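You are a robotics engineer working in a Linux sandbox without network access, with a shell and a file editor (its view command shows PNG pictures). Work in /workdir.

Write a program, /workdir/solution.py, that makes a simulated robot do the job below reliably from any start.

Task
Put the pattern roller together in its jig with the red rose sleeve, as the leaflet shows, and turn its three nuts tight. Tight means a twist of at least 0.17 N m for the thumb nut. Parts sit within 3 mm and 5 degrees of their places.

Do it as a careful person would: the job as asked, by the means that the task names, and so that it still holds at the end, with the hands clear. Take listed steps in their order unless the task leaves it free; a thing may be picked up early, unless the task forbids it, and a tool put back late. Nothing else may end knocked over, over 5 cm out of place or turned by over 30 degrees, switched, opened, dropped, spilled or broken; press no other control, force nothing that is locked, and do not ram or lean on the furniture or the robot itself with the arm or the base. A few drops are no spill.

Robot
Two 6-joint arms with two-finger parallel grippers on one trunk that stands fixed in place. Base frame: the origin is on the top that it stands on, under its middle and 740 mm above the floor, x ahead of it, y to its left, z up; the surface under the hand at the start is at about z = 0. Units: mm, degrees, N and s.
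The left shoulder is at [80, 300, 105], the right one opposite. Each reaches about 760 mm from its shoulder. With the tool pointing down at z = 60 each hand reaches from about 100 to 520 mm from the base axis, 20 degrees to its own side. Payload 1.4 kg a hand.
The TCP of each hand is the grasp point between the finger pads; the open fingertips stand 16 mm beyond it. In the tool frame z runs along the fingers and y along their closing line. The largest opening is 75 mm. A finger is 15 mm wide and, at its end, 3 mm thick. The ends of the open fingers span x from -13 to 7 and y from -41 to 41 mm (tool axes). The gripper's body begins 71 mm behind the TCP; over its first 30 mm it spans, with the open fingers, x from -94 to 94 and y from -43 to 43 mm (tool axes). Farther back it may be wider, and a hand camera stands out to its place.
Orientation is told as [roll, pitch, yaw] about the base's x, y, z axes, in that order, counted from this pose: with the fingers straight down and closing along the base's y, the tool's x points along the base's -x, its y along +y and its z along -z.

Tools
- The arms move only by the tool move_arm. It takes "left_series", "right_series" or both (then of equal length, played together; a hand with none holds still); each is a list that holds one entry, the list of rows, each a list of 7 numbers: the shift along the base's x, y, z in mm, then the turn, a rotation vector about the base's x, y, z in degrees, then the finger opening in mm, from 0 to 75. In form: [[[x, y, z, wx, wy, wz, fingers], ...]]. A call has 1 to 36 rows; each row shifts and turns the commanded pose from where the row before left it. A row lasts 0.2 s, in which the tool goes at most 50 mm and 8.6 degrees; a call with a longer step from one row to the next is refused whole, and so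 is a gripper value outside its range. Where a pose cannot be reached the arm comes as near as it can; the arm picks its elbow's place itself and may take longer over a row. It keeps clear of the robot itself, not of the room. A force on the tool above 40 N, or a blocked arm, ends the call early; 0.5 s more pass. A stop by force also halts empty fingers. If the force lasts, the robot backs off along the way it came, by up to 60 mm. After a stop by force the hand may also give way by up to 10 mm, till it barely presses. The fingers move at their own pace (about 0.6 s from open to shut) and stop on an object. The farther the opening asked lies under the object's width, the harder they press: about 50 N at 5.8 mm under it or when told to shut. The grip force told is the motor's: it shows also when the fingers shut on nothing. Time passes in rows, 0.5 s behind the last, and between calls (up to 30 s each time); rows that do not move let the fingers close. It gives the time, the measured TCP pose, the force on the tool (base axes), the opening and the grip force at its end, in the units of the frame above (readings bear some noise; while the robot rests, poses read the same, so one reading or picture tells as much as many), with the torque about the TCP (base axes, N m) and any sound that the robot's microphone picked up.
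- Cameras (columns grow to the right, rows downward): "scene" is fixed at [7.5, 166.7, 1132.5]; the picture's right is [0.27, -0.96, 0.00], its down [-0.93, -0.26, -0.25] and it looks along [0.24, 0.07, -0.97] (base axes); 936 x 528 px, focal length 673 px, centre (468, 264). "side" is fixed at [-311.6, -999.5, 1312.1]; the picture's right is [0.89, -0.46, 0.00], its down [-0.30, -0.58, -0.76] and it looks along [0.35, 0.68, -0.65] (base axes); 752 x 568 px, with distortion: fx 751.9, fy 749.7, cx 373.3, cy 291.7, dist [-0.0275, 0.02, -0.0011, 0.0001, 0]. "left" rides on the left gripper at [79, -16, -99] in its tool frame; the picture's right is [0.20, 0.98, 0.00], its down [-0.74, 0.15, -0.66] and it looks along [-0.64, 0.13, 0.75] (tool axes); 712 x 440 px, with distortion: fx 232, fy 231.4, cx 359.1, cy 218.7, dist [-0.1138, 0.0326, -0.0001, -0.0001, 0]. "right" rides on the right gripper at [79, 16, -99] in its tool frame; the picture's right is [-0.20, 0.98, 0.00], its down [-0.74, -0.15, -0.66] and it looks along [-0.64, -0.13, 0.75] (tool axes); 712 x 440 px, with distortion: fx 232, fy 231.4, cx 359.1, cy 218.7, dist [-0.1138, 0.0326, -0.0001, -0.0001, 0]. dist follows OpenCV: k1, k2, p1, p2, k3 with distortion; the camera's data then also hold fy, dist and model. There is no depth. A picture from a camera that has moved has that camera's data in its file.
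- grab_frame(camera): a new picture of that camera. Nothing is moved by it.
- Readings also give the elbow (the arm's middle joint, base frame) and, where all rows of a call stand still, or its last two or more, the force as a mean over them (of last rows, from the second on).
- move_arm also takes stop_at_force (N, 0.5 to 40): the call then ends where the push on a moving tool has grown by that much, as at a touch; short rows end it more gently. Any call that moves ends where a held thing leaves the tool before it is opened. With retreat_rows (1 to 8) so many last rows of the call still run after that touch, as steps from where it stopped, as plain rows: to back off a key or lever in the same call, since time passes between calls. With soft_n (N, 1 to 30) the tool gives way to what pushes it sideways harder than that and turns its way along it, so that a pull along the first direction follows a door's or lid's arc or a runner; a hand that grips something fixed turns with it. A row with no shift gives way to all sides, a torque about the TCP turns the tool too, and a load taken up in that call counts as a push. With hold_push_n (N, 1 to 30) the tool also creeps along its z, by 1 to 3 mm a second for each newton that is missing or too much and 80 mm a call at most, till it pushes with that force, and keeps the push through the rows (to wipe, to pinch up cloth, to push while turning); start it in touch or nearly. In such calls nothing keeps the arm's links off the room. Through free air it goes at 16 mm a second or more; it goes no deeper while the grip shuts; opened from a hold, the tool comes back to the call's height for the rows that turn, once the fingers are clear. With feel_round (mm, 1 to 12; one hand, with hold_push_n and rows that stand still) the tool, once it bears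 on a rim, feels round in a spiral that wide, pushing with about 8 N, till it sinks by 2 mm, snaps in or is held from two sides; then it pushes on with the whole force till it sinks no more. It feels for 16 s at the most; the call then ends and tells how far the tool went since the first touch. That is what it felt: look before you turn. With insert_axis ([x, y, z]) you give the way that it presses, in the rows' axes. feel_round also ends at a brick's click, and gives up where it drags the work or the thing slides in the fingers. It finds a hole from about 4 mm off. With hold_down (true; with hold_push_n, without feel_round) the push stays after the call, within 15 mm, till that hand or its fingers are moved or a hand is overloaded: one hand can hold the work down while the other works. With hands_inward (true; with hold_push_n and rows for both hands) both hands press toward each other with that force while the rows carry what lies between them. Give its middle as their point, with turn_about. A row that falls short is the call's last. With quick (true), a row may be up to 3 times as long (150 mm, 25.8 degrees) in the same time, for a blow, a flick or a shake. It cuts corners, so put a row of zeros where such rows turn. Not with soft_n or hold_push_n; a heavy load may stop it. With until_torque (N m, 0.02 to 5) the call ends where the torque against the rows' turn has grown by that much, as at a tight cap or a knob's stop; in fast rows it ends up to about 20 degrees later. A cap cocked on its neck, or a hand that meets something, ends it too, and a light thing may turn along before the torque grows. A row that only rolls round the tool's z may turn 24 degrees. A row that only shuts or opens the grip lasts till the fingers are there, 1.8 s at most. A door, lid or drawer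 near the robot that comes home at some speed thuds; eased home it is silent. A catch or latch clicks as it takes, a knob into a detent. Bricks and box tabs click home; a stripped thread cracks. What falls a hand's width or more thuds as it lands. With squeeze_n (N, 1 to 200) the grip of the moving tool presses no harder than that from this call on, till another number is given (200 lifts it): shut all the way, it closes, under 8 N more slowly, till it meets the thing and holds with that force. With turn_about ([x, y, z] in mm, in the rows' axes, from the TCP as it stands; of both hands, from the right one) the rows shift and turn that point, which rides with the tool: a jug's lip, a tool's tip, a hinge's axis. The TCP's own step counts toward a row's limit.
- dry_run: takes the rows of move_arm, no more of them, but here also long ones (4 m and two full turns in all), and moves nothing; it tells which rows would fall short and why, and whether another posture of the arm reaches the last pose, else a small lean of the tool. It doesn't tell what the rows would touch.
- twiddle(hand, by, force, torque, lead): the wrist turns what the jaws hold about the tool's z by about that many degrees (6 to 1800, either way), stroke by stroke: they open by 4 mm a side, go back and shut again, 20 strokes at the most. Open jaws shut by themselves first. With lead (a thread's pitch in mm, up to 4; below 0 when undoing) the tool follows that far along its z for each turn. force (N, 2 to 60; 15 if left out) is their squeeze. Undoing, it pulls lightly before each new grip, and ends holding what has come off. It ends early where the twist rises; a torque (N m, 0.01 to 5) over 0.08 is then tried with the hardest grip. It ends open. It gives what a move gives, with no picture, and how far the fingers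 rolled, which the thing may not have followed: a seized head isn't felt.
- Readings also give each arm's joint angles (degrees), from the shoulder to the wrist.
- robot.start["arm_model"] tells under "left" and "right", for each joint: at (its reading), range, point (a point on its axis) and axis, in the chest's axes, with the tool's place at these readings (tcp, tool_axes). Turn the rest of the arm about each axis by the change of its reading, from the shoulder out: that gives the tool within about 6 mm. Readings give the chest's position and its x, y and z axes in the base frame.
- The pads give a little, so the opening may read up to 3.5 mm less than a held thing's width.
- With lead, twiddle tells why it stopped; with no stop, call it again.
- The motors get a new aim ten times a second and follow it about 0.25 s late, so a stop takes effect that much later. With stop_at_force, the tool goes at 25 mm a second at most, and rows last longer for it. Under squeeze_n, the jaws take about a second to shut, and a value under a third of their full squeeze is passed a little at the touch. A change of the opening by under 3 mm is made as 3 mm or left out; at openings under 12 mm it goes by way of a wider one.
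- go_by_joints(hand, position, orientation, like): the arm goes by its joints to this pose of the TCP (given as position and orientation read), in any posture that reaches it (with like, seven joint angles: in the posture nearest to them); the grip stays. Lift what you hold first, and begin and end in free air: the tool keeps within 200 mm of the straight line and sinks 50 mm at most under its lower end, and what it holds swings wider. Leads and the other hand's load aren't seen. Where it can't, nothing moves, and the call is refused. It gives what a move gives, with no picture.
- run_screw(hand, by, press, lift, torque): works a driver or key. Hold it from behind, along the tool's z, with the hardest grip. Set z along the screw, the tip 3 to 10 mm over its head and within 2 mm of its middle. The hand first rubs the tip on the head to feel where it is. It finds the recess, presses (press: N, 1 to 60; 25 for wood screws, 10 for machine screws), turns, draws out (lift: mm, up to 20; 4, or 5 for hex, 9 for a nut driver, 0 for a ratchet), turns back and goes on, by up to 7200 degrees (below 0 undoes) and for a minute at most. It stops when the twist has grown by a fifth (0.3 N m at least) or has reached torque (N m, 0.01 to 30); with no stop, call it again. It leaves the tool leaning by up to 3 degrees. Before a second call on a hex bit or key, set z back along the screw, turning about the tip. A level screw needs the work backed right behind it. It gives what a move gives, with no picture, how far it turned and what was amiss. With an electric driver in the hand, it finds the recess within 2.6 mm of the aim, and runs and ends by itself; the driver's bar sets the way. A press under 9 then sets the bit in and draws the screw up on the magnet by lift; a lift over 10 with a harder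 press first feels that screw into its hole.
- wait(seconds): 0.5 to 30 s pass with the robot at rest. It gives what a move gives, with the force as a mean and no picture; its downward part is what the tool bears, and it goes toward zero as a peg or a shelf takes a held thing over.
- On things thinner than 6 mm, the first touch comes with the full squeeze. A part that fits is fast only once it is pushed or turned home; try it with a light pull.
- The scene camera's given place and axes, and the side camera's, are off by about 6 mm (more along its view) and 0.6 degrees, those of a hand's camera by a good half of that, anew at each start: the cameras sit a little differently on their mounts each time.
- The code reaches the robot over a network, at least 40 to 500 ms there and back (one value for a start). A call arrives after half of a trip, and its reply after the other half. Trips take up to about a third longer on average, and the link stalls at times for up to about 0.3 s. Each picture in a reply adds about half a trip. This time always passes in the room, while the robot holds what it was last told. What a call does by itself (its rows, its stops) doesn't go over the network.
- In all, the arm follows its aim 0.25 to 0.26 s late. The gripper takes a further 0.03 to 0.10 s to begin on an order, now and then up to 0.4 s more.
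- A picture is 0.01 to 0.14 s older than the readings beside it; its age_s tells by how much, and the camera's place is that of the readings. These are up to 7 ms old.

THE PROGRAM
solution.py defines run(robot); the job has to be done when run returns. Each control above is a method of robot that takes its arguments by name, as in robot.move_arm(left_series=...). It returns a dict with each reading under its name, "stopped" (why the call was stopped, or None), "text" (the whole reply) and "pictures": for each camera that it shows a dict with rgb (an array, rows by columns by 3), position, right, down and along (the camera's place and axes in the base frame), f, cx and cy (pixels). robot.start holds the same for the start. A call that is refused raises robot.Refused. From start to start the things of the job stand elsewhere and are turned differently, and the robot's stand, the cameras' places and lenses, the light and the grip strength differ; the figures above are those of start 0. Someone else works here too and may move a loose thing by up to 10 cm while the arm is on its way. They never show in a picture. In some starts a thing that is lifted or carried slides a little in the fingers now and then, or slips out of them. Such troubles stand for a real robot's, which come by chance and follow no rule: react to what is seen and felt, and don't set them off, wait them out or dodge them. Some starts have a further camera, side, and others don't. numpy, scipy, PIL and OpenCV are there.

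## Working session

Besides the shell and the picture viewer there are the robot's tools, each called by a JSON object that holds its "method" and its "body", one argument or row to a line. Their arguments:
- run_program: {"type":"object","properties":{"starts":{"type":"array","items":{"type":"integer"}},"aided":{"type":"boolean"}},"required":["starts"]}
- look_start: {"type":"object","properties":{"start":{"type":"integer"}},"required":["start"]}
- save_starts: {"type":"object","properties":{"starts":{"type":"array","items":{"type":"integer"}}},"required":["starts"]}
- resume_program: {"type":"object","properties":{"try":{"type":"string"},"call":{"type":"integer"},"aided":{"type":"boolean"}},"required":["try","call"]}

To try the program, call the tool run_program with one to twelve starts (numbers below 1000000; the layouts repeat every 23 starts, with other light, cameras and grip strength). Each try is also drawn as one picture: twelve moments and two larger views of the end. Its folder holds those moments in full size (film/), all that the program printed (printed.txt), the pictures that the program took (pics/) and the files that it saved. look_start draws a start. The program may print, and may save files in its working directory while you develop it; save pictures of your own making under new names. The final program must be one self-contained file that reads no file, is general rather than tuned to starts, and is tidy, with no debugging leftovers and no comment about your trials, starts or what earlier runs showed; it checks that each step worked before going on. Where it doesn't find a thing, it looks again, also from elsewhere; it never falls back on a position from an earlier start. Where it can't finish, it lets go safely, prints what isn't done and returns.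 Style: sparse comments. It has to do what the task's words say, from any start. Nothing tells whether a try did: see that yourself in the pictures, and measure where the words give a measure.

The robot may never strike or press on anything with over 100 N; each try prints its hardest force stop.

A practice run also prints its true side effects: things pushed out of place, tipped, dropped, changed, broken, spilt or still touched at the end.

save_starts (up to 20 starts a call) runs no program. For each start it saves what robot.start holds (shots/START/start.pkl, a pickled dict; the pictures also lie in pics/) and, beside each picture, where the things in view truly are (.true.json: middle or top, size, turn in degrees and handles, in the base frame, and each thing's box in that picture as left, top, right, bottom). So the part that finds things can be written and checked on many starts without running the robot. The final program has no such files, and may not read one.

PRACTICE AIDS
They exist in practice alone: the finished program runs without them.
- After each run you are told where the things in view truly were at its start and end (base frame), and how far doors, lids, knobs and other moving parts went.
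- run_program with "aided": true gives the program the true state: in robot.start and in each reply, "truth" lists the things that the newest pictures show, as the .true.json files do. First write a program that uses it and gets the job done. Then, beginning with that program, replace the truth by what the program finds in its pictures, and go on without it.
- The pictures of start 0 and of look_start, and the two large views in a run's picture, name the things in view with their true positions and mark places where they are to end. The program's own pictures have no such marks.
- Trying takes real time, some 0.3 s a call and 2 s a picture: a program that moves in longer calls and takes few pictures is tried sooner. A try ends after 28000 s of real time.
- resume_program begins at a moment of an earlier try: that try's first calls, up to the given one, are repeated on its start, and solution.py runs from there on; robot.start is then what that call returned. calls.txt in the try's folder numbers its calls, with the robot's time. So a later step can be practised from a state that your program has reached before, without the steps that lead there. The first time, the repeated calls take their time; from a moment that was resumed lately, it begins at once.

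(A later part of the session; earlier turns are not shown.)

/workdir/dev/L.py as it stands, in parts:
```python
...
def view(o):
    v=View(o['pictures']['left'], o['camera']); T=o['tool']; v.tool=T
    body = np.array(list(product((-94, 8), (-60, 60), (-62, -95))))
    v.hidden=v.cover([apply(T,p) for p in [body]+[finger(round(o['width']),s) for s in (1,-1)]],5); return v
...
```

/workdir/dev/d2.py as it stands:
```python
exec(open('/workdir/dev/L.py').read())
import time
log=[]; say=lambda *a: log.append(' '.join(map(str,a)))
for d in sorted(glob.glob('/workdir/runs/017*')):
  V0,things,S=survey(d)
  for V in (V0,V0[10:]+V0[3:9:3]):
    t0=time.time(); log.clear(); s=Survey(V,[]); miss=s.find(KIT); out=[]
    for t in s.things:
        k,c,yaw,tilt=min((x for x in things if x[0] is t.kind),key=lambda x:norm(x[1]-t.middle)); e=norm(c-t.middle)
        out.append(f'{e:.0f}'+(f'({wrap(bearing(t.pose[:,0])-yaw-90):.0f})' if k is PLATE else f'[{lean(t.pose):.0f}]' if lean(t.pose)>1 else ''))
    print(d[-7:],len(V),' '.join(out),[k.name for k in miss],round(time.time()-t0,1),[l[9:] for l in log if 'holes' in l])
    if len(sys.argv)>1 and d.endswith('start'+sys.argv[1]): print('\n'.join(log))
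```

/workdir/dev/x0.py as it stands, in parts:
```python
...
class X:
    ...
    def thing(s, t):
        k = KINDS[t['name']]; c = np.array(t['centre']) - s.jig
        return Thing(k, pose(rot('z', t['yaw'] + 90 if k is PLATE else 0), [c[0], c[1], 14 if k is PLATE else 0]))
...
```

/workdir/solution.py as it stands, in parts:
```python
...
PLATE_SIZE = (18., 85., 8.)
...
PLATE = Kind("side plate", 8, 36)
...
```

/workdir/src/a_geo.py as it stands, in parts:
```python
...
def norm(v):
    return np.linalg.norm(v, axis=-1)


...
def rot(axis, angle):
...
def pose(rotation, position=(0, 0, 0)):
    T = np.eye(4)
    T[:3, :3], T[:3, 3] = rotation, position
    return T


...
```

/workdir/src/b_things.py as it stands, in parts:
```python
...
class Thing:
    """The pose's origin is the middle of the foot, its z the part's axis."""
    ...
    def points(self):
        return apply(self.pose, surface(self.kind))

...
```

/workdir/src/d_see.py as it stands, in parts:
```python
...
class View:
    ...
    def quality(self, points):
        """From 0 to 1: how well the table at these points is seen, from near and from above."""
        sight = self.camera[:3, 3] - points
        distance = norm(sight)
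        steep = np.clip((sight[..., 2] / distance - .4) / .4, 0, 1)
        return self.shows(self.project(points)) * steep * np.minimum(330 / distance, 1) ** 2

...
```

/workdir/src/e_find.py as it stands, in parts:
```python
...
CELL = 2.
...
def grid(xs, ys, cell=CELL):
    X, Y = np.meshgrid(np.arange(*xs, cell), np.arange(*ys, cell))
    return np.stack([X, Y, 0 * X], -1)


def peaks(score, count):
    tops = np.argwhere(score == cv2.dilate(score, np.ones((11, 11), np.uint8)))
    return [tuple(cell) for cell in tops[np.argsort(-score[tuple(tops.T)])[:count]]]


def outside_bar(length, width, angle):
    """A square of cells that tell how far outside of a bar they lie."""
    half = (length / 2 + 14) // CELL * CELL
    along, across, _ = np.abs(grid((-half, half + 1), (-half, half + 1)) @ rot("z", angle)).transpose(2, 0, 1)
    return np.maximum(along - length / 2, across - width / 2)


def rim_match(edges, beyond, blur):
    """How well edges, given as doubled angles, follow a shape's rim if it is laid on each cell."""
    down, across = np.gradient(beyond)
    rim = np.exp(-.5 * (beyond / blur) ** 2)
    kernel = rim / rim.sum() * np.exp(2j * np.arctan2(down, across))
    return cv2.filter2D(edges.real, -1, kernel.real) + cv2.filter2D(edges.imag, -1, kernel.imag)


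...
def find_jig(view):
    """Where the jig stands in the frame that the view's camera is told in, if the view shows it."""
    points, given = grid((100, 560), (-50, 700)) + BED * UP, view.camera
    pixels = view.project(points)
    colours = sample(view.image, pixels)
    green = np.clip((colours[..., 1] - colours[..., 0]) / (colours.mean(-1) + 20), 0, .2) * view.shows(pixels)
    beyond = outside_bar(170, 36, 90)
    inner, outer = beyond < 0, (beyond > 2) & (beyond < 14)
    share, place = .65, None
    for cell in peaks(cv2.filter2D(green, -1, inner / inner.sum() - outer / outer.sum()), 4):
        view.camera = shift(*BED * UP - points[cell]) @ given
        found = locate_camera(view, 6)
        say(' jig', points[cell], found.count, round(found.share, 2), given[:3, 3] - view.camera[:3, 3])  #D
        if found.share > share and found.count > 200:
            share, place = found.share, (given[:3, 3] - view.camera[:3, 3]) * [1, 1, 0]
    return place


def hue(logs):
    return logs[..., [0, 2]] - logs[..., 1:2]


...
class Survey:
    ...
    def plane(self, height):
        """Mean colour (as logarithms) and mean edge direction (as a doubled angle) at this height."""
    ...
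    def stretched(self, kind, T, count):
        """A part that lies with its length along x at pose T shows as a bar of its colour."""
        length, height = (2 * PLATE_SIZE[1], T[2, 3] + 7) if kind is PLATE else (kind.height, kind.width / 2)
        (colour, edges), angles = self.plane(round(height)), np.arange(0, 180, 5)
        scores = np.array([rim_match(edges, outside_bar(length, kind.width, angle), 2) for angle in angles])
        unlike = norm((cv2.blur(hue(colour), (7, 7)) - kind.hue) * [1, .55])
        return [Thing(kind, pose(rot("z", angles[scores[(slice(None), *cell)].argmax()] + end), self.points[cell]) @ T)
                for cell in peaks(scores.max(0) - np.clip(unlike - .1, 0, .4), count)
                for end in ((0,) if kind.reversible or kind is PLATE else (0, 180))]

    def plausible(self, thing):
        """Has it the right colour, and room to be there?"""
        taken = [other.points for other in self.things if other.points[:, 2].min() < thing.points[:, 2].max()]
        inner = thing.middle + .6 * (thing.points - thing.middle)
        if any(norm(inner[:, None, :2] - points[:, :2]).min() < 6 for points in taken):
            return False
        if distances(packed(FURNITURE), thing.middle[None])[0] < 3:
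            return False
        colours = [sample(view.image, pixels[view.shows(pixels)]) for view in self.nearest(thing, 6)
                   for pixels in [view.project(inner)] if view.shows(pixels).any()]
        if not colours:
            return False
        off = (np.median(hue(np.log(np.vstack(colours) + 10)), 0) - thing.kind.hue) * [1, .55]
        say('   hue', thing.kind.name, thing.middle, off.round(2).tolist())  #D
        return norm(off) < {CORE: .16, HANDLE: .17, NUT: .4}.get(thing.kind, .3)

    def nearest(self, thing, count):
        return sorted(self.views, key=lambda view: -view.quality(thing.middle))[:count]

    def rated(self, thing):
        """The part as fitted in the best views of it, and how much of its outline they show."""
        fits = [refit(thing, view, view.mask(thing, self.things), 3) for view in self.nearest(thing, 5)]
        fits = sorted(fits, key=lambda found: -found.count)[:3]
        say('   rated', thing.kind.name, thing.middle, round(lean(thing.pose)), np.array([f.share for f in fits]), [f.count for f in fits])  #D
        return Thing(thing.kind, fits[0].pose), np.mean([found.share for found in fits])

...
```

```bash
cd /workdir; python3 - <<'E'
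s=open('src/e_find.py').read()
s=s.replace('''        return sorted(self.views, key=lambda view: -view.quality(thing.middle))[:count]
''','''        views = [view for view in self.views if view.quality(thing.middle) > .05]
        return sorted(views, key=lambda view: -view.quality(thing.middle))[:count]
''')
s=s.replace('''        fits = sorted(fits, key=lambda found: -found.count)[:3]
''','''        fits = sorted(fits, key=lambda found: -found.share * min(found.count, 50))[:max(2, len(fits) - 2)]
''')
open('src/e_find.py','w').write(s)
E
python3 dev/d2.py 2 | grep -v 'thumb nut \[\|side plate \[\|sleeve \[' | grep -v '\[\] ' | cut -c1-150 | awk '!s[$0]++' | head -24
```

```text
start16 7 2 1 0 0 1(-0) 1 1 0 ['rose sleeve'] 2.7 ['[9.81 6.95]']
_start2 16 0 0 2 1 1(-0) 1 0 2 ['wooden handle'] 4.1 ['[29.51 23.22]']
   hue foam roller [ 98. 126.  50.] [-0.05, 0.0]
   hue wooden core [ 22. 182.  50.] [-0.03, 0.0]
   holes [29.51 23.22]
   hue wooden handle [ -96.  -262.    14.5] [-0.1, 0.05]
   rated wooden handle [ -96.  -262.    14.5] 90 [0.53 0.49 0.47] [75, 69, 66]
_start2 8 0 2 2 1 2(-1) 2 2 1 ['wooden handle'] 2.9 ['[9.77 7.19]']
   hue foam roller [ 98. 126.  50.] [-0.05, -0.0]
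   hue wooden core [ 22. 182.  50.] [-0.03, -0.0]
   hue wooden handle [ 160. -174.   51.] [-0.26, 0.1]
   holes [9.77 7.19]
   hue wooden handle [ -96.  -262.    14.5] [-0.14, 0.07]
   rated wooden handle [ -96.  -262.    14.5] 90 [0.49 0.45] [69, 46]
_start7 7 2 2 1 1 1(-0) 0 1 0 ['foam roller'] 2.9 ['[14.38 11.5 ]']
```

```bash
cd /workdir; python3 - <<'E'
s=open('src/e_find.py').read()
a=s.index('def outside_bar('); b=s.index('def rim_match')
s=s[:a]+'''def outside(kind, angle):
    """A square of cells that tell how far they lie outside a part that is stretched out at this angle."""
    length = 2 * PLATE_SIZE[1] if kind is PLATE else kind.height
    half = (length / 2 + 18) // CELL * CELL
    along, across, _ = (grid((-half, half + 1), (-half, half + 1)) @ rot("z", angle)).transpose(2, 0, 1)
    radii, heights = np.transpose(kind.profile or [(kind.width / 2, 0)])
    return np.maximum(np.abs(along) - length / 2, np.abs(across) - np.interp(along + length / 2, heights, radii))


'''+s[b:]
s=s.replace("outside_bar(170, 36, 90)","outside(PLATE, 90)")
a=s.index('        length, height = (2 * PLATE_SIZE'); b=s.index('    def plausible')
s=s[:a]+'''        colour, edges = self.plane(round(T[2, 3] + 7 if kind is PLATE else kind.width / 2))
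        angles = np.arange(0, 180 if kind.reversible or kind is PLATE else 360, 5)
        unlike = np.clip(norm((hue(colour) - kind.hue) * [1, .55]) - .1, 0, .3).astype(np.float32)
        scores = []
        for beyond in (outside(kind, angle) for angle in angles):
            inner = (beyond < -2) / (beyond < -2).sum()
            scores.append(rim_match(edges, beyond, 1.8) - 1.5 * cv2.filter2D(unlike, -1, inner))
        return [Thing(kind, pose(rot("z", angles[np.argmax([score[cell] for score in scores])]), self.points[cell]) @ T)
                for cell in peaks(np.max(scores, 0), count)]

'''+s[b:]
s=s.replace('shows as a bar of its colour','shows by its outline and colour').replace("HANDLE: .17","HANDLE: .19")
open('src/e_find.py','w').write(s)
E
python3 dev/d2.py 2 | grep -v 'thumb nut \[\|side plate \[\|sleeve \[' | grep -v '^[_s]tart.* [0-2]([-01]*) .*\[\] ' | cut -c1-150 | awk '!s[$0]++' | grep -v 'foam roller \[\|core \[\|holes' | head -34
```

```text
_start0 16 1 0 2 0 1 2(-0) 1 2 1 [] 4.4 ['[19.27 16.01]']
_start0 8 1 0 2 0 1 2(-0) 1 1 1 [] 2.9 ['[9.52 8.32]']
_start1 16 1 0 1 1 1 2(0) 2 1 0 [] 4.2 ['[29.51 25.06]']
_start1 8 1 0 1 1 1 2(-0) 1 1 1 [] 2.9 ['[14.7  12.58]']
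start16 7 2 1 0 0 1(-0) 1 1 0 ['rose sleeve'] 3.2 ['[9.81 6.95]']
_start2 16 0 0 2 1 1(-0) 1 0 2 1[90] [] 4.3 ['[29.51 23.22]']
   hue wooden handle [-106.  -268.    14.5] [-0.07, 0.06]
   rated wooden handle [-106.  -268.    14.5] 90 [0.93 0.93 0.93] [97, 132, 131]
_start2 8 0 2 2 1 2(-1) 2 2 1 1[90] [] 3.2 ['[9.77 7.19]']
   hue wooden handle [ 160. -174.   51.] [-0.26, 0.1]
   hue wooden handle [-106.  -268.    14.5] [-0.1, 0.09]
   rated wooden handle [-106.  -268.    14.5] 90 [0.93 0.84] [97, 118]
start22 15 1 0 1 1 0 3(0) 1 1 1 [] 3.6 ['[27.71 24.74]']
_start5 15 2 0 2 1 1 2(0) 1 1 1 [] 3.6 ['[23.95 18.18]']
_start5 7 2 2 2 1 1 2(0) 1 1 1 [] 2.5 ['[14.51 11.29]']
_start6 15 1 0 1 1 2 1(1) 1 1 1 [] 3.7 ['[24.89 19.45]']
_start6 7 1 0 1 1 2 3(1) 1 1 2 [] 2.8 ['[9.62 7.86]']
_start7 15 2 0 1 1 1 1(-0) 0 0 1 [] 3.8 ['[24.13 18.39]']
_start7 7 2 2 1 1 1(-0) 0 1 0 ['foam roller'] 3.6 ['[14.38 11.5 ]']
```

```bash
cd /workdir; ls; ls src dev; wc -l src/*.py; cat src/a_geo.py src/b_things.py
```

```text
dev
pics
runs
shots
solution.py
src
start0
dev:
L.py
ba0.py
base.py
cam.py
d1.py
d2.py
d3.py
d4.py
e2.py
e3.py
e4.py
fake.py
fit.py
j1.pkl
j1.py
j2.pkl
j2.py
j3.py
j4.py
j5.pkl
j5.py
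j6.py
k0.py
k1.py
kin.py
lib.py
m1.py
mk.sh
mont.py
o.sh
p1.py
proxy.py
r1.py
r2.py
r3.py
r4.py
r5.py
r6.py
r7.py
r8.py
s4.pkl
t1.py
truth.py
x0.py
x1.py
x2.py
x3.py
y0.py
y1.py

src:
a_geo.py
b_things.py
c_plan.py
d_see.py
e_find.py
f_arm.py
f_scout.py
g_hand.py
h_job.py
  220 src/a_geo.py
  132 src/b_things.py
   92 src/c_plan.py
  250 src/d_see.py
  185 src/e_find.py
   94 src/f_arm.py
   83 src/f_scout.py
  155 src/g_hand.py
   52 src/h_job.py
 1263 total
"""Puts the pattern roller together in its jig, with the left arm.

Units are mm, degrees and N. Poses are 4 x 4 matrices in the jig's frame: its origin lies on
the table under the jig's middle, and its y runs along the row of rods, toward the sleeve.
"""
from dataclasses import dataclass
from functools import lru_cache
from itertools import product

import cv2
import numpy as np
from scipy.sparse.csgraph import dijkstra
from scipy.spatial.transform import Rotation


class Trouble(Exception):
    """A step did not work."""


# ---------------------------------------------------------------- geometry

UP = np.array([0., 0., 1.])
DOWN = np.diag([-1., 1., -1.])


def sin(angle):
    return np.sin(np.radians(angle))


def cos(angle):
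    return np.cos(np.radians(angle))


def bearing(v):
    return np.degrees(np.arctan2(v[1], v[0]))


def wrap(angle):
    return (angle + 180) % 360 - 180


def norm(v):
    return np.linalg.norm(v, axis=-1)


def unit(v):
    return v / np.maximum(norm(v), 1e-9)[..., None]


def rot(axis, angle):
    c, s = cos(angle), sin(angle)
    if axis == "x":
        return np.array([[1, 0, 0], [0, c, -s], [0, s, c]])
    if axis == "y":
        return np.array([[c, 0, s], [0, 1, 0], [-s, 0, c]])
    return np.array([[c, -s, 0], [s, c, 0], [0, 0, 1]])


def pose(rotation, position=(0, 0, 0)):
    T = np.eye(4)
    T[:3, :3], T[:3, 3] = rotation, position
    return T


def shift(x=0., y=0., z=0.):
    return pose(np.eye(3), (x, y, z))


def spin(angle):
    return pose(rot("z", angle))


def inverse(T):
    return pose(T[:3, :3].T, -T[:3, :3].T @ T[:3, 3])


def apply(T, points):
    return np.asarray(points, float) @ T[:3, :3].T + T[:3, 3]


def nudge(x):
    """The pose given by a shift and a rotation vector."""
    return pose(cv2.Rodrigues(np.radians(x[3:6]))[0], x[:3])


def about(pivot, turn):
    """The turn by a rotation vector about a point."""
    return nudge(np.r_[pivot, turn]) @ shift(*-pivot)


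def step(a, b):
    """The shift and the rotation vector that take pose a to pose b."""
    turn = Rotation.from_matrix(b[:3, :3] @ a[:3, :3].T).as_rotvec(degrees=True)
    return np.r_[b[:3, 3] - a[:3, 3], turn]


def stepped(T, x):
    return pose(nudge(x)[:3, :3] @ T[:3, :3], T[:3, 3] + x[:3])


def tool_pose(position, heading, tilt):
    """Fingers down, closing across the heading, their tips swung toward it by the tilt."""
    return pose(rot("z", heading) @ rot("y", -tilt) @ DOWN, position)


def lean(T):
    return np.degrees(np.arccos(np.clip(T[2, 2], -1, 1)))


def jacobian(function, x):
    at = function(x)
    return at, np.stack([(function(x + d) - at) / .01 for d in .01 * np.eye(len(x))], 1)


# ---------------------------------------------------------------- the arm's kinematics

SHOULDER = np.array([60., 300., 105.])
WRIST_TO_TCP = np.array([-44., 0., -166.25])
MOUNT = pose(rot("z", 78.31) @ rot("x", -41.05), [79, -16.35, -99.55])
LOWEST = np.array([-148., -88., 2., -88., 2., -118.])
HIGHEST = np.array([173., 118., 175., 88., 178., 118.])
SWAY = np.array([1.5, 1., 1., 1., 1., .4])


def chain(q):
    """The tool's pose and the places of shoulder, elbow and wrist joints, in the robot's frame."""
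    R, places = rot("z", -q[0]), [SHOULDER]
    for angle, link in ((0, (20, 0, 0)), (q[1], (0, 0, 264)), (q[2] - 90, (245, 0, 60)),
                        (q[3] - 90, (0, 0, -74))):
        R = R @ rot("y", angle)
        places.append(places[-1] + R @ link)
    R = R @ rot("x", q[4] - 90) @ rot("z", q[5])
    return pose(R @ DOWN, places[-1] + R @ WRIST_TO_TCP), np.array(places[1:])


def solve_chain(T):
    R = T[:3, :3] @ DOWN
    wrist = T[:3, 3] - R @ WRIST_TO_TCP - SHOULDER
    hand = rot("z", -bearing(wrist)) @ R
    pitch = bearing([hand[2, 2], hand[0, 2]])
    out, up = norm(wrist[:2]) - 20 + 74 * sin(pitch), wrist[2] + 74 * cos(pitch)
    forearm = np.hypot(245, 60)
    bend = (out ** 2 + up ** 2 - 264 ** 2 - forearm ** 2) / (2 * 264 * forearm)
    if abs(bend) > .98:
        return None
    bend = np.degrees(np.arccos(bend))
    q2 = bearing([up, out]) - bearing([264 + forearm * cos(bend), forearm * sin(bend)])
    q3 = bend + bearing([245, 60])
    q5 = np.degrees(np.arccos(np.clip(hand[1, 2], -1, 1)))
    return np.array([-bearing(wrist), q2, q3, pitch + 180 - q2 - q3, q5,
                     bearing([hand[1, 1], hand[1, 0]])])


def leeway(q):
    return -np.inf if q is None else min((q - LOWEST).min(), (HIGHEST - q).min())


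class ArmModel:
    """Where the hand truly is at given joint readings, learnt from sightings of the jig."""

    # Joint offsets, camera mount, the robot's place, sag of the joints that bear weight.
    PRIOR = np.array([4.] * 6 + [3.] * 3 + [.5] * 3 + [20.] * 3 + [1.5] * 3 + [.7] * 4)

    def __init__(self, robot_frame):
        self.given_frame = robot_frame
        self.sightings = []
        self.set(np.zeros(len(self.PRIOR)))

    def set(self, x):
        self.x = x
        self.mount = MOUNT @ nudge(x[6:12])
        self.frame = self.given_frame @ shift(*SHOULDER) @ nudge(x[12:18]) @ shift(*-SHOULDER)
        self.shoulder = apply(self.frame, SHOULDER)

    def error(self, q):
        levers = sin([q[1], q[1] + q[2], q[1:4].sum() - 180, q[4] - 90])
        return self.x[:6] + np.r_[0, self.x[18:] * levers, 0]

    def links(self, q):
        T, places = chain(q + self.error(q))
        return self.frame @ T, apply(self.frame, places)

    def tool(self, q):
        return self.links(q)[0]

    def joints(self, T):
        q = solve_chain(inverse(self.frame) @ T)
        return None if q is None else q - self.error(q - self.error(q))

    def within_reach(self, T, pivot):
        """The least turn about the pivot that swings the fingers out till the wrist can take pose T."""
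        axis = np.cross(unit((pivot - self.shoulder) * [1, 1, 0]), UP)
        for angle in np.arange(0, 30, .5):
            q = self.joints(about(pivot, angle * axis) @ T)
            if q is not None and q[3] < HIGHEST[3] - 1.5:
                break
        return about(pivot, angle * axis)

    def learn(self, q, camera, information):
        """Adds a sighting: the camera's pose, and how well nudges of the jig were seen from it."""
        loose = np.diag(np.square([.2, .2, .2, .06, .06, .06]))
        weight = np.linalg.cholesky(np.linalg.inv(np.linalg.inv(information) + loose)).T
        self.sightings.append((q, camera, weight))

        def misses(x):
            self.set(x)
            return np.concatenate([w @ step(np.eye(4), self.tool(q) @ self.mount @ inverse(c))
                                   for q, c, w in self.sightings])

        x, prior = self.x, np.diag(self.PRIOR ** -2)
        for _ in range(3):
            miss, J = jacobian(misses, x)
            trust = np.repeat(1 / (1 + (norm(miss.reshape(-1, 6)) / 8) ** 2), 6)
            if len(self.sightings) < 5:
                trust[:] = 1
            x = x - np.linalg.solve(J.T @ (J * trust[:, None]) + prior,
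                                    J.T @ (trust * miss) + prior @ x)
        self.set(x)


# ---------------------------------------------------------------- the things of the job

RODS = (67., 16., -67.)
BED, SHOULDERS, PLATE_TOP, TIPS = 17., 119., 127., 139.
PLATE_SIZE = (18., 85., 8.)
HOLE, REST_HEIGHT, FLANGE, PITCH = 3.5, 14., 4., 1.
LEAFLET_FOOT, LEAFLET_LEAN, WALL = 172., 33., 395.


@dataclass(frozen=True, eq=False)
class Kind:
    """Hue is red over green and blue over green, as logarithms. A profile gives radii from foot to top."""
    name: str
    height: float
    width: float
    hue: tuple
    profile: tuple = ()
    bore: float = 0.
    reversible: bool = False
    squeeze: float = 200.


CORE = Kind("wooden core", 100, 32, (.21, -.37), ((21.5, 0), (22, 4), (15.8, 4), (15.8, 98), (15, 100)), 5.5)
SLEEVE = Kind("rose sleeve", 95, 52, (.75, -.15), ((24.7, 0), (25.4, 2), (25.4, 93), (24.7, 95)), 16.4, True, 8)
SPARE = Kind("ribbed sleeve", 95, 52, (-.26, .23), SLEEVE.profile, SLEEVE.bore)
FOAM = Kind("foam roller", 100, 48, (.22, -.8), ((23.2, 0), (23.9, 1.5), (23.9, 98.5), (23.2, 100)), 5.5, True, 8)
HANDLE = Kind("wooden handle", 102, 29, (.46, -.46),
              ((12, 0), (11.9, 13), (14.5, 40), (14.5, 62), (11.9, 89), (12, 102)), 5.6, True)
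NUT = Kind("thumb nut", 14, 24, (.25, -.85), ((7, 0), (7, 4.5), (11.8, 4.5), (11.8, 14)), 3)
PLATE = Kind("side plate", 8, 36, (-.45, -.2))
KIT = (SLEEVE, SPARE, FOAM, CORE, HANDLE, PLATE, NUT, NUT, NUT)


@dataclass(eq=False)
class Thing:
    """The pose's origin is the middle of the foot, its z the part's axis."""
    kind: Kind
    pose: np.ndarray
    mounted: bool = False

    @property
    def middle(self):
        return apply(self.pose, [0, 0, self.kind.height / 2])

    @property
    def points(self):
        return apply(self.pose, surface(self.kind))

    @property
    def lying(self):
        return abs(self.pose[2, 2]) < .5

    def solids(self):
        if self.kind is PLATE:
            return [solid(self.pose, PLATE_SIZE[:2], 0, self.kind.height)]
        flange = [solid(self.pose, (22,), 0, FLANGE)] if self.kind is CORE else []
        return [solid(self.pose, (self.kind.width / 2,), 0, self.kind.height)] + flange


def resting(kind, tip=0.):
    """The pose of a part that rests on the table, tipped by this angle, its middle over the origin."""
    T = pose(rot("y", tip + (3.8 if tip == 90 and kind is CORE else 0))) @ shift(z=-kind.height / 2)
    return shift(z=-apply(T, surface(kind))[:, 2].min()) @ T


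def solid(T, half, low, high):
    """A box, or a cylinder if only a radius is given."""
    return inverse(T @ shift(z=(low + high) / 2)), (half[0], half[-1], (high - low) / 2), len(half) == 1


def distances(solids, points):
    """How far each point is from the nearest of the solids."""
    frames, half, rounded = solids
    local = np.abs(frames[:, :3, :3] @ points.T + frames[:, :3, 3:])
    local[rounded, 0] = np.hypot(local[rounded, 0], local[rounded, 1])
    local[rounded, 1] = -np.inf
    beyond = local - half[:, :, None]
    return (np.sqrt((np.maximum(beyond, 0) ** 2).sum(1)) + np.minimum(beyond.max(1), 0)).min(0)


def packed(solids):
    return [np.array(column) for column in zip(*solids)]


# The jig and its rods, the leaflet, the wall and its sill, and the trim laid out for another job.
FURNITURE = ([solid(np.eye(4), (50, 115), 0, BED)]
             + [solid(shift(y=y), (r,), BED, top) for y in RODS for r, top in ((5, SHOULDERS), (3, TIPS))]
             + [solid(pose(rot("y", LEAFLET_LEAN), (LEAFLET_FOOT, 0, 0)) @ shift(x=100), (100, 1000), 0, 330),
                solid(shift(y=WALL + 100), (2000, 100), 0, 2000), solid(shift(-420, WALL), (198, 55), 0, 30),
                solid(shift(92, -384), (50, 100), 0, 20), solid(shift(-50, -397), (54, 100), 0, 16)])


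def robot_solids(frame):
    """The robot's mast, the plate under its left arm, and its right arm."""
    return [solid(frame, (60,), 0, 1200), solid(frame @ shift(*SHOULDER[:2]), (37, 103), -20, 6),
            solid(frame @ shift(400, -300), (400, 130), 0, 500)]


@lru_cache(maxsize=None)
def surface(kind):
    """Points all over a part."""
    if kind is PLATE:
        x, y, z = PLATE_SIZE
        return np.array(list(product((-x, 0, x), np.linspace(-y, y, 18), (0, z))))
    radii, heights = np.transpose(kind.profile)
    levels = np.linspace(0, kind.height, 2 + int(kind.height // 15))
    rims = list(kind.profile) + list(zip(np.interp(levels, heights, radii), levels)) + [(kind.bore, 0)]
    return np.array([(r * cos(a), r * sin(a), z) for r, z in rims for a in range(0, 360, 30)])


@lru_cache(maxsize=None)
def finger(opening, side):
    """Points all over one finger, in the tool's frame."""
    points = []
    for z, back, thickness in ((16, -8, 3), (9, -13, 5), (1, -19, 7), (-8, -26, 10), (-18, -34, 13),
                               (-28, -41, 16), (-37, -48, 19), (-48, -70, 22), (-58, -92, 28)):
        for x in np.linspace(back, 7, 2 + (7 - back) // (8 if z > -20 else 14)):
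            points += [(x, side * opening / 2, z), (x, side * (opening / 2 + thickness), z)]
    return np.array(points)


@lru_cache(maxsize=None)
def hand_spheres(opening):
    """Centres and radii that cover fingers, body, wrist motor and camera, in the tool's frame."""
    fingers = np.vstack([finger(opening, side) for side in (1, -1)])
    slides = product((-88, -65, -42, -19, 3), (-opening / 2 - 37, opening / 2 + 37), [-69], [6])
    body = product((-84, -63, -42, -21, 0), (-35, -12, 12, 35), [-83], [13])
    motor = product([-44], [0], (-115, -145, -175), [42])
    camera = [(79, -16, -99, 19), (68, -14, -120, 17), (45, -10, -130, 16), (20, -5, -125, 18)]
    return np.vstack([np.c_[fingers, np.zeros(len(fingers))], *slides, *body, *motor, *camera])
```

```bash
cd /workdir; cat src/c_plan.py src/d_see.py
```

```text
# ---------------------------------------------------------------- free space

class Space:
    """Tells how near the arm, and what it holds, comes to anything else."""

    def __init__(self, model, solids, opening, load=np.zeros((0, 3)), floor=0.):
        self.model, self.floor = model, floor
        self.solids = packed(FURNITURE + robot_solids(model.frame) + solids)
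        self.hand = hand_spheres(round(opening))
        self.spheres = np.vstack([self.hand, np.c_[load, np.zeros(len(load))]])

    def lowest(self, T, spheres):
        return (apply(T, spheres[:, :3])[:, 2] - spheres[:, 3]).min()

    def clearance(self, q):
        if leeway(q) < 1:
            return -np.inf
        T, (shoulder, elbow, wrist, _) = self.model.links(q)
        height = self.lowest(T, self.hand) - self.floor
        if height < 0:
            return height
        points, radii = apply(T, self.spheres[:, :3]), self.spheres[:, 3]
        limb = np.vstack([np.linspace(elbow, wrist, 5), np.linspace(shoulder, elbow, 5)[1:]])
        gaps = distances(self.solids, np.vstack([points, limb])) - np.r_[radii, [42] * len(limb)]
        foot = self.model.shoulder * [1, 1, 0]
        own = np.vstack([np.linspace(foot, foot + 60 * UP, 4), np.linspace(shoulder, elbow, 12)])
        apart = norm(points[:, None] - own) - np.r_[[38] * 4, 48, [42] * 11]
        return min(gaps.min(), (apart.min(1) - radii).min(), height if self.floor else 3 * height)

    def along(self, poses, enough=-np.inf):
        """The least clearance at these tool poses; gives up once it is under enough."""
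        least = np.inf
        for T in poses:
            least = min(least, self.clearance(self.model.joints(T)))
            if least <= enough:
                break
        return least

    def route(self, start, goal, room=18.):
        """Joint vectors by which the arm gets from start to goal; over all loose things if it can."""
        weights = np.array([5., 5., 5., 4., 3.5, 1.8])
        ends = [(q, min(self.clearance(q), room) - 1) for q in (start, goal)]
        bases = [(T[:2, 3], self.lowest(T, self.spheres)) for T in map(self.model.tool, (start, goal))]

        def free(q):
            T = self.model.tool(q)
            height = min(cruise, *(low - 25 + 1.5 * norm(T[:2, 3] - place) for place, low in bases))
            need = min(room, *(gap + .12 * norm((q - end) * weights) for end, gap in ends))
            return self.lowest(T, self.spheres) > height and self.clearance(q) >= need

        def passable(a, b):
            count = 2 + int(norm((a - b) * weights) / 9)
            return all(free(a + (b - a) * k) for k in chance.permutation(np.linspace(0, 1, count)[1:-1]))

        chance = np.random.default_rng(0)
        nodes, verdicts = [start, goal], {}
        for cruise in (112, 112, 112, 10, 10, 10):
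            verdicts = {leg: passed for leg, passed in verdicts.items() if passed or cruise > 10}
            nodes += [q for q in self.waypoints(start, goal, chance) if q is not None and free(q)]
            lengths = norm((np.array(nodes)[:, None] - nodes) * weights) + 40
            for _ in range(400):
                for (i, j), passed in verdicts.items():
                    if not passed:
                        lengths[i, j] = lengths[j, i] = 0
                before, path = dijkstra(lengths, indices=0, return_predecessors=True)[1], [1]
                while path[0] > 0:
                    path.insert(0, before[path[0]])
                if path[0] < 0:
                    break
                for leg in zip(path, path[1:]):
                    if leg not in verdicts:
                        verdicts[leg] = passable(nodes[leg[0]], nodes[leg[1]])
                    if not verdicts[leg]:
                        break
                else:
                    return [nodes[i] for i in path[1:]]
        raise Trouble("no free way for the arm")

    def waypoints(self, start, goal, chance):
        for q in (start, goal):
            T = self.model.tool(q)
            out = unit((T[:3, 3] - self.model.shoulder) * [1, 1, 0])
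            for rise in chance.uniform(10, 190, 8):
                swing = np.cross(out, UP) * chance.uniform(0, rise / 4)
                yield self.model.joints(stepped(T, np.r_[rise * UP + chance.normal(0, rise / 12, 3), swing]))
            for _ in range(4):
                yield np.r_[q[0], chance.uniform([-25, 60, 72, 80], [15, 85, 86, 100]), q[5]]
        for _ in range(10):
            q = start + (goal - start) * chance.uniform(0, 1)
            yield np.r_[q[0], chance.uniform([-25, 55, 65, 70], [20, 95, 86, 110]), q[5] * chance.uniform(0, 1)]


# ---------------------------------------------------------------- pictures and outlines

GREEN, ANY, METAL = range(3)


def given_pose(picture):
    u, _, v = np.linalg.svd(np.c_[picture["right"], picture["down"], picture["along"]])
    return pose(u @ v, picture["position"])


class View:
    """A picture, its lens, the camera's pose, and a mask of what the hand hides."""

    def __init__(self, picture, camera):
        self.image = picture["rgb"].astype(np.float32)
        self.size = np.array(self.image.shape[1::-1])
        self.focal = np.array([picture["f"], picture.get("fy", picture["f"])])
        self.centre = np.array([picture["cx"], picture["cy"]])
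        self.distortion = np.array(picture.get("dist", np.zeros(5)), float)
        self.camera = camera
        self.hidden = np.zeros(self.image.shape[:2], np.uint8)

    def project(self, points):
        """Pixels of points; those outside the lens's field land far off the picture."""
        local = (points - self.camera[:3, 3]) @ self.camera[:3, :3]
        x, y = np.moveaxis(local[..., :2] / np.maximum(local[..., 2:], 1), -1, 0)
        k1, k2, p1, p2, k3 = self.distortion
        r = np.minimum(x * x + y * y, 5)
        radial = 1 + r * (k1 + r * (k2 + r * k3))
        return np.stack([x * radial + 2 * p1 * x * y + p2 * (r + 2 * x * x),
                         y * radial + p1 * (r + 2 * y * y) + 2 * p2 * x * y], -1) * self.focal + self.centre

    def shows(self, pixels, hidden=None):
        inside = ((pixels > 3) & (pixels < self.size - 4)).all(-1)
        column, row = np.moveaxis(np.clip(pixels + .5, 0, self.size - 1).astype(int), -1, 0)
        return inside & ((self.hidden if hidden is None else hidden)[row, column] == 0)

    def quality(self, points):
        """From 0 to 1: how well the table at these points is seen, from near and from above."""
        sight = self.camera[:3, 3] - points
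        distance = norm(sight)
        steep = np.clip((sight[..., 2] / distance - .4) / .4, 0, 1)
        return self.shows(self.project(points)) * steep * np.minimum(330 / distance, 1) ** 2

    def cover(self, clouds, margin=2):
        """The hand's mask with the hulls of these point clouds added."""
        mask = np.zeros_like(self.hidden)
        for points in clouds:
            ahead = points[(points - self.camera[:3, 3]) @ self.camera[:3, 2] > 5]
            if len(ahead):
                pixels = np.clip(self.project(ahead), -3000, 3000).astype(np.int32)
                cv2.fillConvexPoly(mask, cv2.convexHull(pixels), 1)
        return self.hidden | cv2.dilate(mask, np.ones((2 * margin + 1,) * 2, np.uint8))

    def mask(self, thing, things):
        """What hides a thing: the hand, and all that stands in front of it."""
        eye = self.camera[:3, 3]
        return self.cover([other.points for other in things if other is not thing
                           and other.points[:, 2].max() > thing.middle[2]
                           and norm(other.middle - eye) < norm(thing.middle - eye)])

    def edges(self, outline, T, hidden=None):
        """The outline's samples in sight at pose T, their pixels, and outward normals there."""
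        samples = outline(apply(inverse(T), self.camera[:3, 3]))
        points = apply(T, samples[:, :3])
        pixels = self.project(points)
        along, out = (self.project(points + .2 * samples[:, k:k + 3] @ T[:3, :3].T) - pixels for k in (3, 6))
        normals = unit(along) @ [[0, 1], [-1, 0]]
        normals *= np.where((normals * out).sum(1) < 0, -1, 1)[:, None]
        seen = self.shows(pixels, hidden)
        return samples[seen], pixels[seen], normals[seen]


def sample(image, pixels):
    flat = pixels.reshape(-1, pixels.shape[-2] if pixels.ndim > 2 else 1, 2).astype(np.float32)
    values = np.concatenate([cv2.remap(image, flat[k:k + 30000], None, cv2.INTER_LINEAR,
                                       borderMode=cv2.BORDER_REPLICATE) for k in range(0, len(flat), 30000)])
    return values.reshape(pixels.shape[:-1] + image.shape[2:])


def contrast(inner, outer, sort):
    change = (inner - outer) / ((inner + outer).mean(-1, keepdims=True) / 2 + 20)
    return np.choose(sort.astype(int), [change[..., 1] - change[..., 0], .6 * norm(change), .8 * change[..., 2]])


def trace(image, pixels, normals, sorts, reach):
    """How far along each normal the nearest clear edge lies, and how clear it is."""
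    steps = np.arange(-reach - 1.5, reach + 1.6, .5)
    across, aside = pixels[:, None] + normals[:, None] * steps[:, None], (normals @ [[0, 1], [-1, 0]])[:, None]
    colours = sum(sample(image, across + k * aside) for k in (-1, 0, 1)) / 3
    inner, outer, steps = colours[:, :-4], colours[:, 4:], steps[3:-3]
    strength = contrast(inner, outer, sorts[:, None])
    slope = strength * ((inner + outer).mean(-1) / 2 + 20)
    left, here, right = slope[:, :-2], slope[:, 1:-1], slope[:, 2:]
    strength = np.maximum(strength[:, 1:-1], 0) * (here >= left) * (here > right)
    best = np.arange(len(pixels)), (np.sqrt(strength) * np.exp(-.5 * (steps / reach) ** 2)).argmax(1)
    between = .5 * (left - right)[best] / np.minimum((left - 2 * here + right)[best], -1e-6)
    return steps[best[1]] + .5 * np.clip(between, -.5, .5), strength[best]


@dataclass
class Fit:
    pose: np.ndarray
    information: np.ndarray
    count: int = 0
    share: float = 0.


def fit(views, outline, place, spread, reaches=(8, 5, 3, 2, 2), masks=None):
    """Moves an outline, by the numbers that place turns into a pose, onto the pictures' edges."""
    x, prior = np.zeros(len(spread)), np.diag(np.array(spread, float) ** -2)
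    for reach in reaches:
        found, strengths, trust = [], [], []
        for view, hidden in zip(views, masks or [None] * len(views)):
            samples, pixels, normals = view.edges(outline, place(x), hidden)
            if len(samples):
                offsets, strength = trace(view.image, pixels, normals, samples[:, 9], reach)
                found.append((view, samples[:, :3], normals, (pixels * normals).sum(1) + offsets))
                strengths = np.r_[strengths, strength]
                trust = np.r_[trust, np.clip(strength / .2, 0, 1) ** 2 * samples[:, 10]]
        if len(trust) < 8:
            return Fit(place(x), prior)

        def misses(x):
            T = place(x)
            return np.concatenate([(view.project(apply(T, points)) * normals).sum(1) - goal
                                   for view, points, normals, goal in found])

        J = jacobian(misses, x)[1]
        for scale in reach / np.array([1, 2, 3.5, 3.5]):
            miss = misses(x)
            weight = trust / (1 + (miss / scale) ** 2) ** 2 / (reach / 2) ** 2
            information = J.T @ (J * weight[:, None]) + prior
            x = x - np.linalg.solve(information, J.T @ (weight * miss) + prior @ x)
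    met = (np.abs(misses(x)) < 1) & (strengths > .06)
    return Fit(place(x), information, int(met.sum()), met.mean())


def edge(points, along, out, sort=ANY, weight=1.):
    """Outline samples: place, direction, the way out of the thing, sort of contrast, weight."""
    ones = np.ones((len(points), 1))
    return np.hstack([points, ones * along, ones * out, ones * [sort, weight]])


def segment(a, b, out, gap=3., **look):
    a, b = np.array(a, float), np.array(b, float)
    return edge(np.linspace(a, b, 3 + int(norm(b - a) / gap))[1:-1], unit(b - a), out, **look)


def ring(centre, radius, angles, outward=1, **look):
    out = np.c_[cos(angles), sin(angles), 0 * angles]
    return edge(centre + radius * out, np.cross(UP, out), outward * out, **look)


def flanks(foot, rims, eye, **look):
    """The two lines at which the eye grazes a cone between two rims."""
    (r0, z0), (r1, z1) = rims
    eye, slope = eye - foot, (r0 - r1) / (z1 - z0)
    graze = (r0 - slope * (eye[2] - z0)) / max(norm(eye[:2]), 1e-6)
    if abs(graze) > .9:
        return []
    angles = bearing(eye) + np.degrees(np.arccos(graze)) * np.array([1, -1])
    return [segment(foot + r0 * out + z0 * UP, foot + r1 * out + z1 * UP, out, **look)
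            for out in np.c_[cos(angles), sin(angles), [0, 0]]]


def slab(x, y, low, high, eye, **look):
    """The silhouette of a flat box seen from above."""
    sides = []
    for s in (1, -1):
        z = low if s * eye[0] > x else high
        sides.append(segment([s * x, -y, z], [s * x, y, z], [s, 0, 0], 3, **look))
        z = low if s * eye[1] > y else high
        sides.append(segment([-x, s * y, z], [x, s * y, z], [0, s, 0], 1.5, **look))
    return sides


def jig_outline(eye):
    """The board, the frame's base and its rods."""
    parts = slab(18.16, 85, 15.6, BED, eye, sort=GREEN) + slab(49.73, 114.5, 15.4, 15.4, eye, weight=.4)
    for foot in np.outer(RODS, [0, 1, 0]):
        parts += flanks(foot, ((3, 124), (3, 137)), eye, gap=1.5) + flanks(foot, ((5, 50), (5, 117)), eye, weight=.6)
        parts.append(ring(foot + 138.5 * UP, 3.06, bearing(foot - eye) + np.linspace(-52, 52, 5), sort=METAL))
    return np.vstack(parts)


def stud_outline(eye):
    """Where the green of the side plate ends at a stud that stands out of it."""
    samples = np.vstack(flanks(np.zeros(3), ((3, PLATE_TOP + 3), (3, TIPS - .5)), eye, gap=1., sort=GREEN)
                        + [ring(138.5 * UP, 3.06, bearing(-eye) + np.linspace(-70, 70, 11), sort=GREEN)])
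    samples[:, 6:9] *= -1
    return samples


def turned_outline(kind, eye):
    """Flanks, rims and bore of a turned part, as far as the part itself doesn't hide them."""
    foot, rims = np.zeros(3), kind.profile
    around = np.linspace(0, 360, int(12 + kind.width), endpoint=False)
    parts = [line for pair in zip(rims, rims[1:]) if pair[1][1] > pair[0][1] + 2
             for line in flanks(foot, pair, eye, gap=min(4, kind.height / 8))]
    ledges = [max(a, b) for a, b in zip(rims, rims[1:]) if a[1] == b[1]]
    parts += [ring(z * UP, radius, around) for radius, z in (rims[0], rims[-1], *ledges)]
    if not 0 < eye[2] < kind.height:
        parts.append(ring(kind.height * (eye[2] > 0) * UP, kind.bore, around[::2], -1))
    samples = np.vstack(parts)
    sight = samples[:, None, :3] + unit(eye - samples[:, None, :3]) * np.geomspace(2, 110, 12)[:, None]
    radii, heights = np.transpose(rims)
    within = np.interp(sight[..., 2], heights, radii, left=0, right=0) - norm(sight[..., :2]) > .35
    return samples[~within.any(1)]


def plate_outline(eye):
    x, y, z = PLATE_SIZE
    holes = [ring(np.array([0, rod, z]), HOLE, np.arange(0., 360, 30), -1, weight=.7) for rod in RODS]
    return np.vstack(slab(x, y, 0, z, eye, sort=GREEN) + holes)


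def outline_of(kind):
    return plate_outline if kind is PLATE else lambda eye: turned_outline(kind, eye)


def likeliest(view, outline, poses, hidden=None):
    """Of some poses near the first, the one at which the outline lies on the clearest edges."""
    samples, _, normals = view.edges(outline, poses[0], hidden)
    if len(samples) < 8:
        return poses[0]
    poses, blurred = np.array(poses), cv2.GaussianBlur(view.image, (0, 0), 1.2)
    pixels = view.project(samples[:, :3] @ poses[:, :3, :3].transpose(0, 2, 1) + poses[:, None, :3, 3])
    strength = contrast(sample(blurred, pixels - 2 * normals), sample(blurred, pixels + 2 * normals), samples[:, 9])
    return poses[((np.clip(strength, -.3, .35) * view.shows(pixels, hidden)) @ samples[:, 10]).argmax()]


def aim_at_jig(view, span):
    """Turns the view's camera, by up to span degrees, to where the jig's outline fits best."""
    samples, pixels, normals = view.edges(lambda eye: jig_outline(eye)[::3], np.eye(4))
    if len(samples) < 30:
        return
    blurred, eye = cv2.GaussianBlur(view.image, (0, 0), 1.5), view.camera[:3, 3]
    for reach, pitch in ((span, 1.), (1., .4)):
        angles = np.arange(-reach, reach + .01, pitch)
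        rolls = np.linspace(-.6, .6, 3 + 2 * int(reach / 3)) * reach
        turns = Rotation.from_rotvec(np.array(list(product(angles, angles, rolls))) @ view.camera[:3, :3].T,
                                     degrees=True).as_matrix()
        pixels = view.project((samples[:, :3] - eye) @ turns + eye)
        strength = contrast(sample(blurred, pixels - 2.5 * normals), sample(blurred, pixels + 2.5 * normals),
                            samples[:, 9])
        score = (np.clip(strength, -.3, .4) * view.shows(pixels)) @ samples[:, 10]
        view.camera = pose(turns[score.argmax()] @ view.camera[:3, :3], eye)
```

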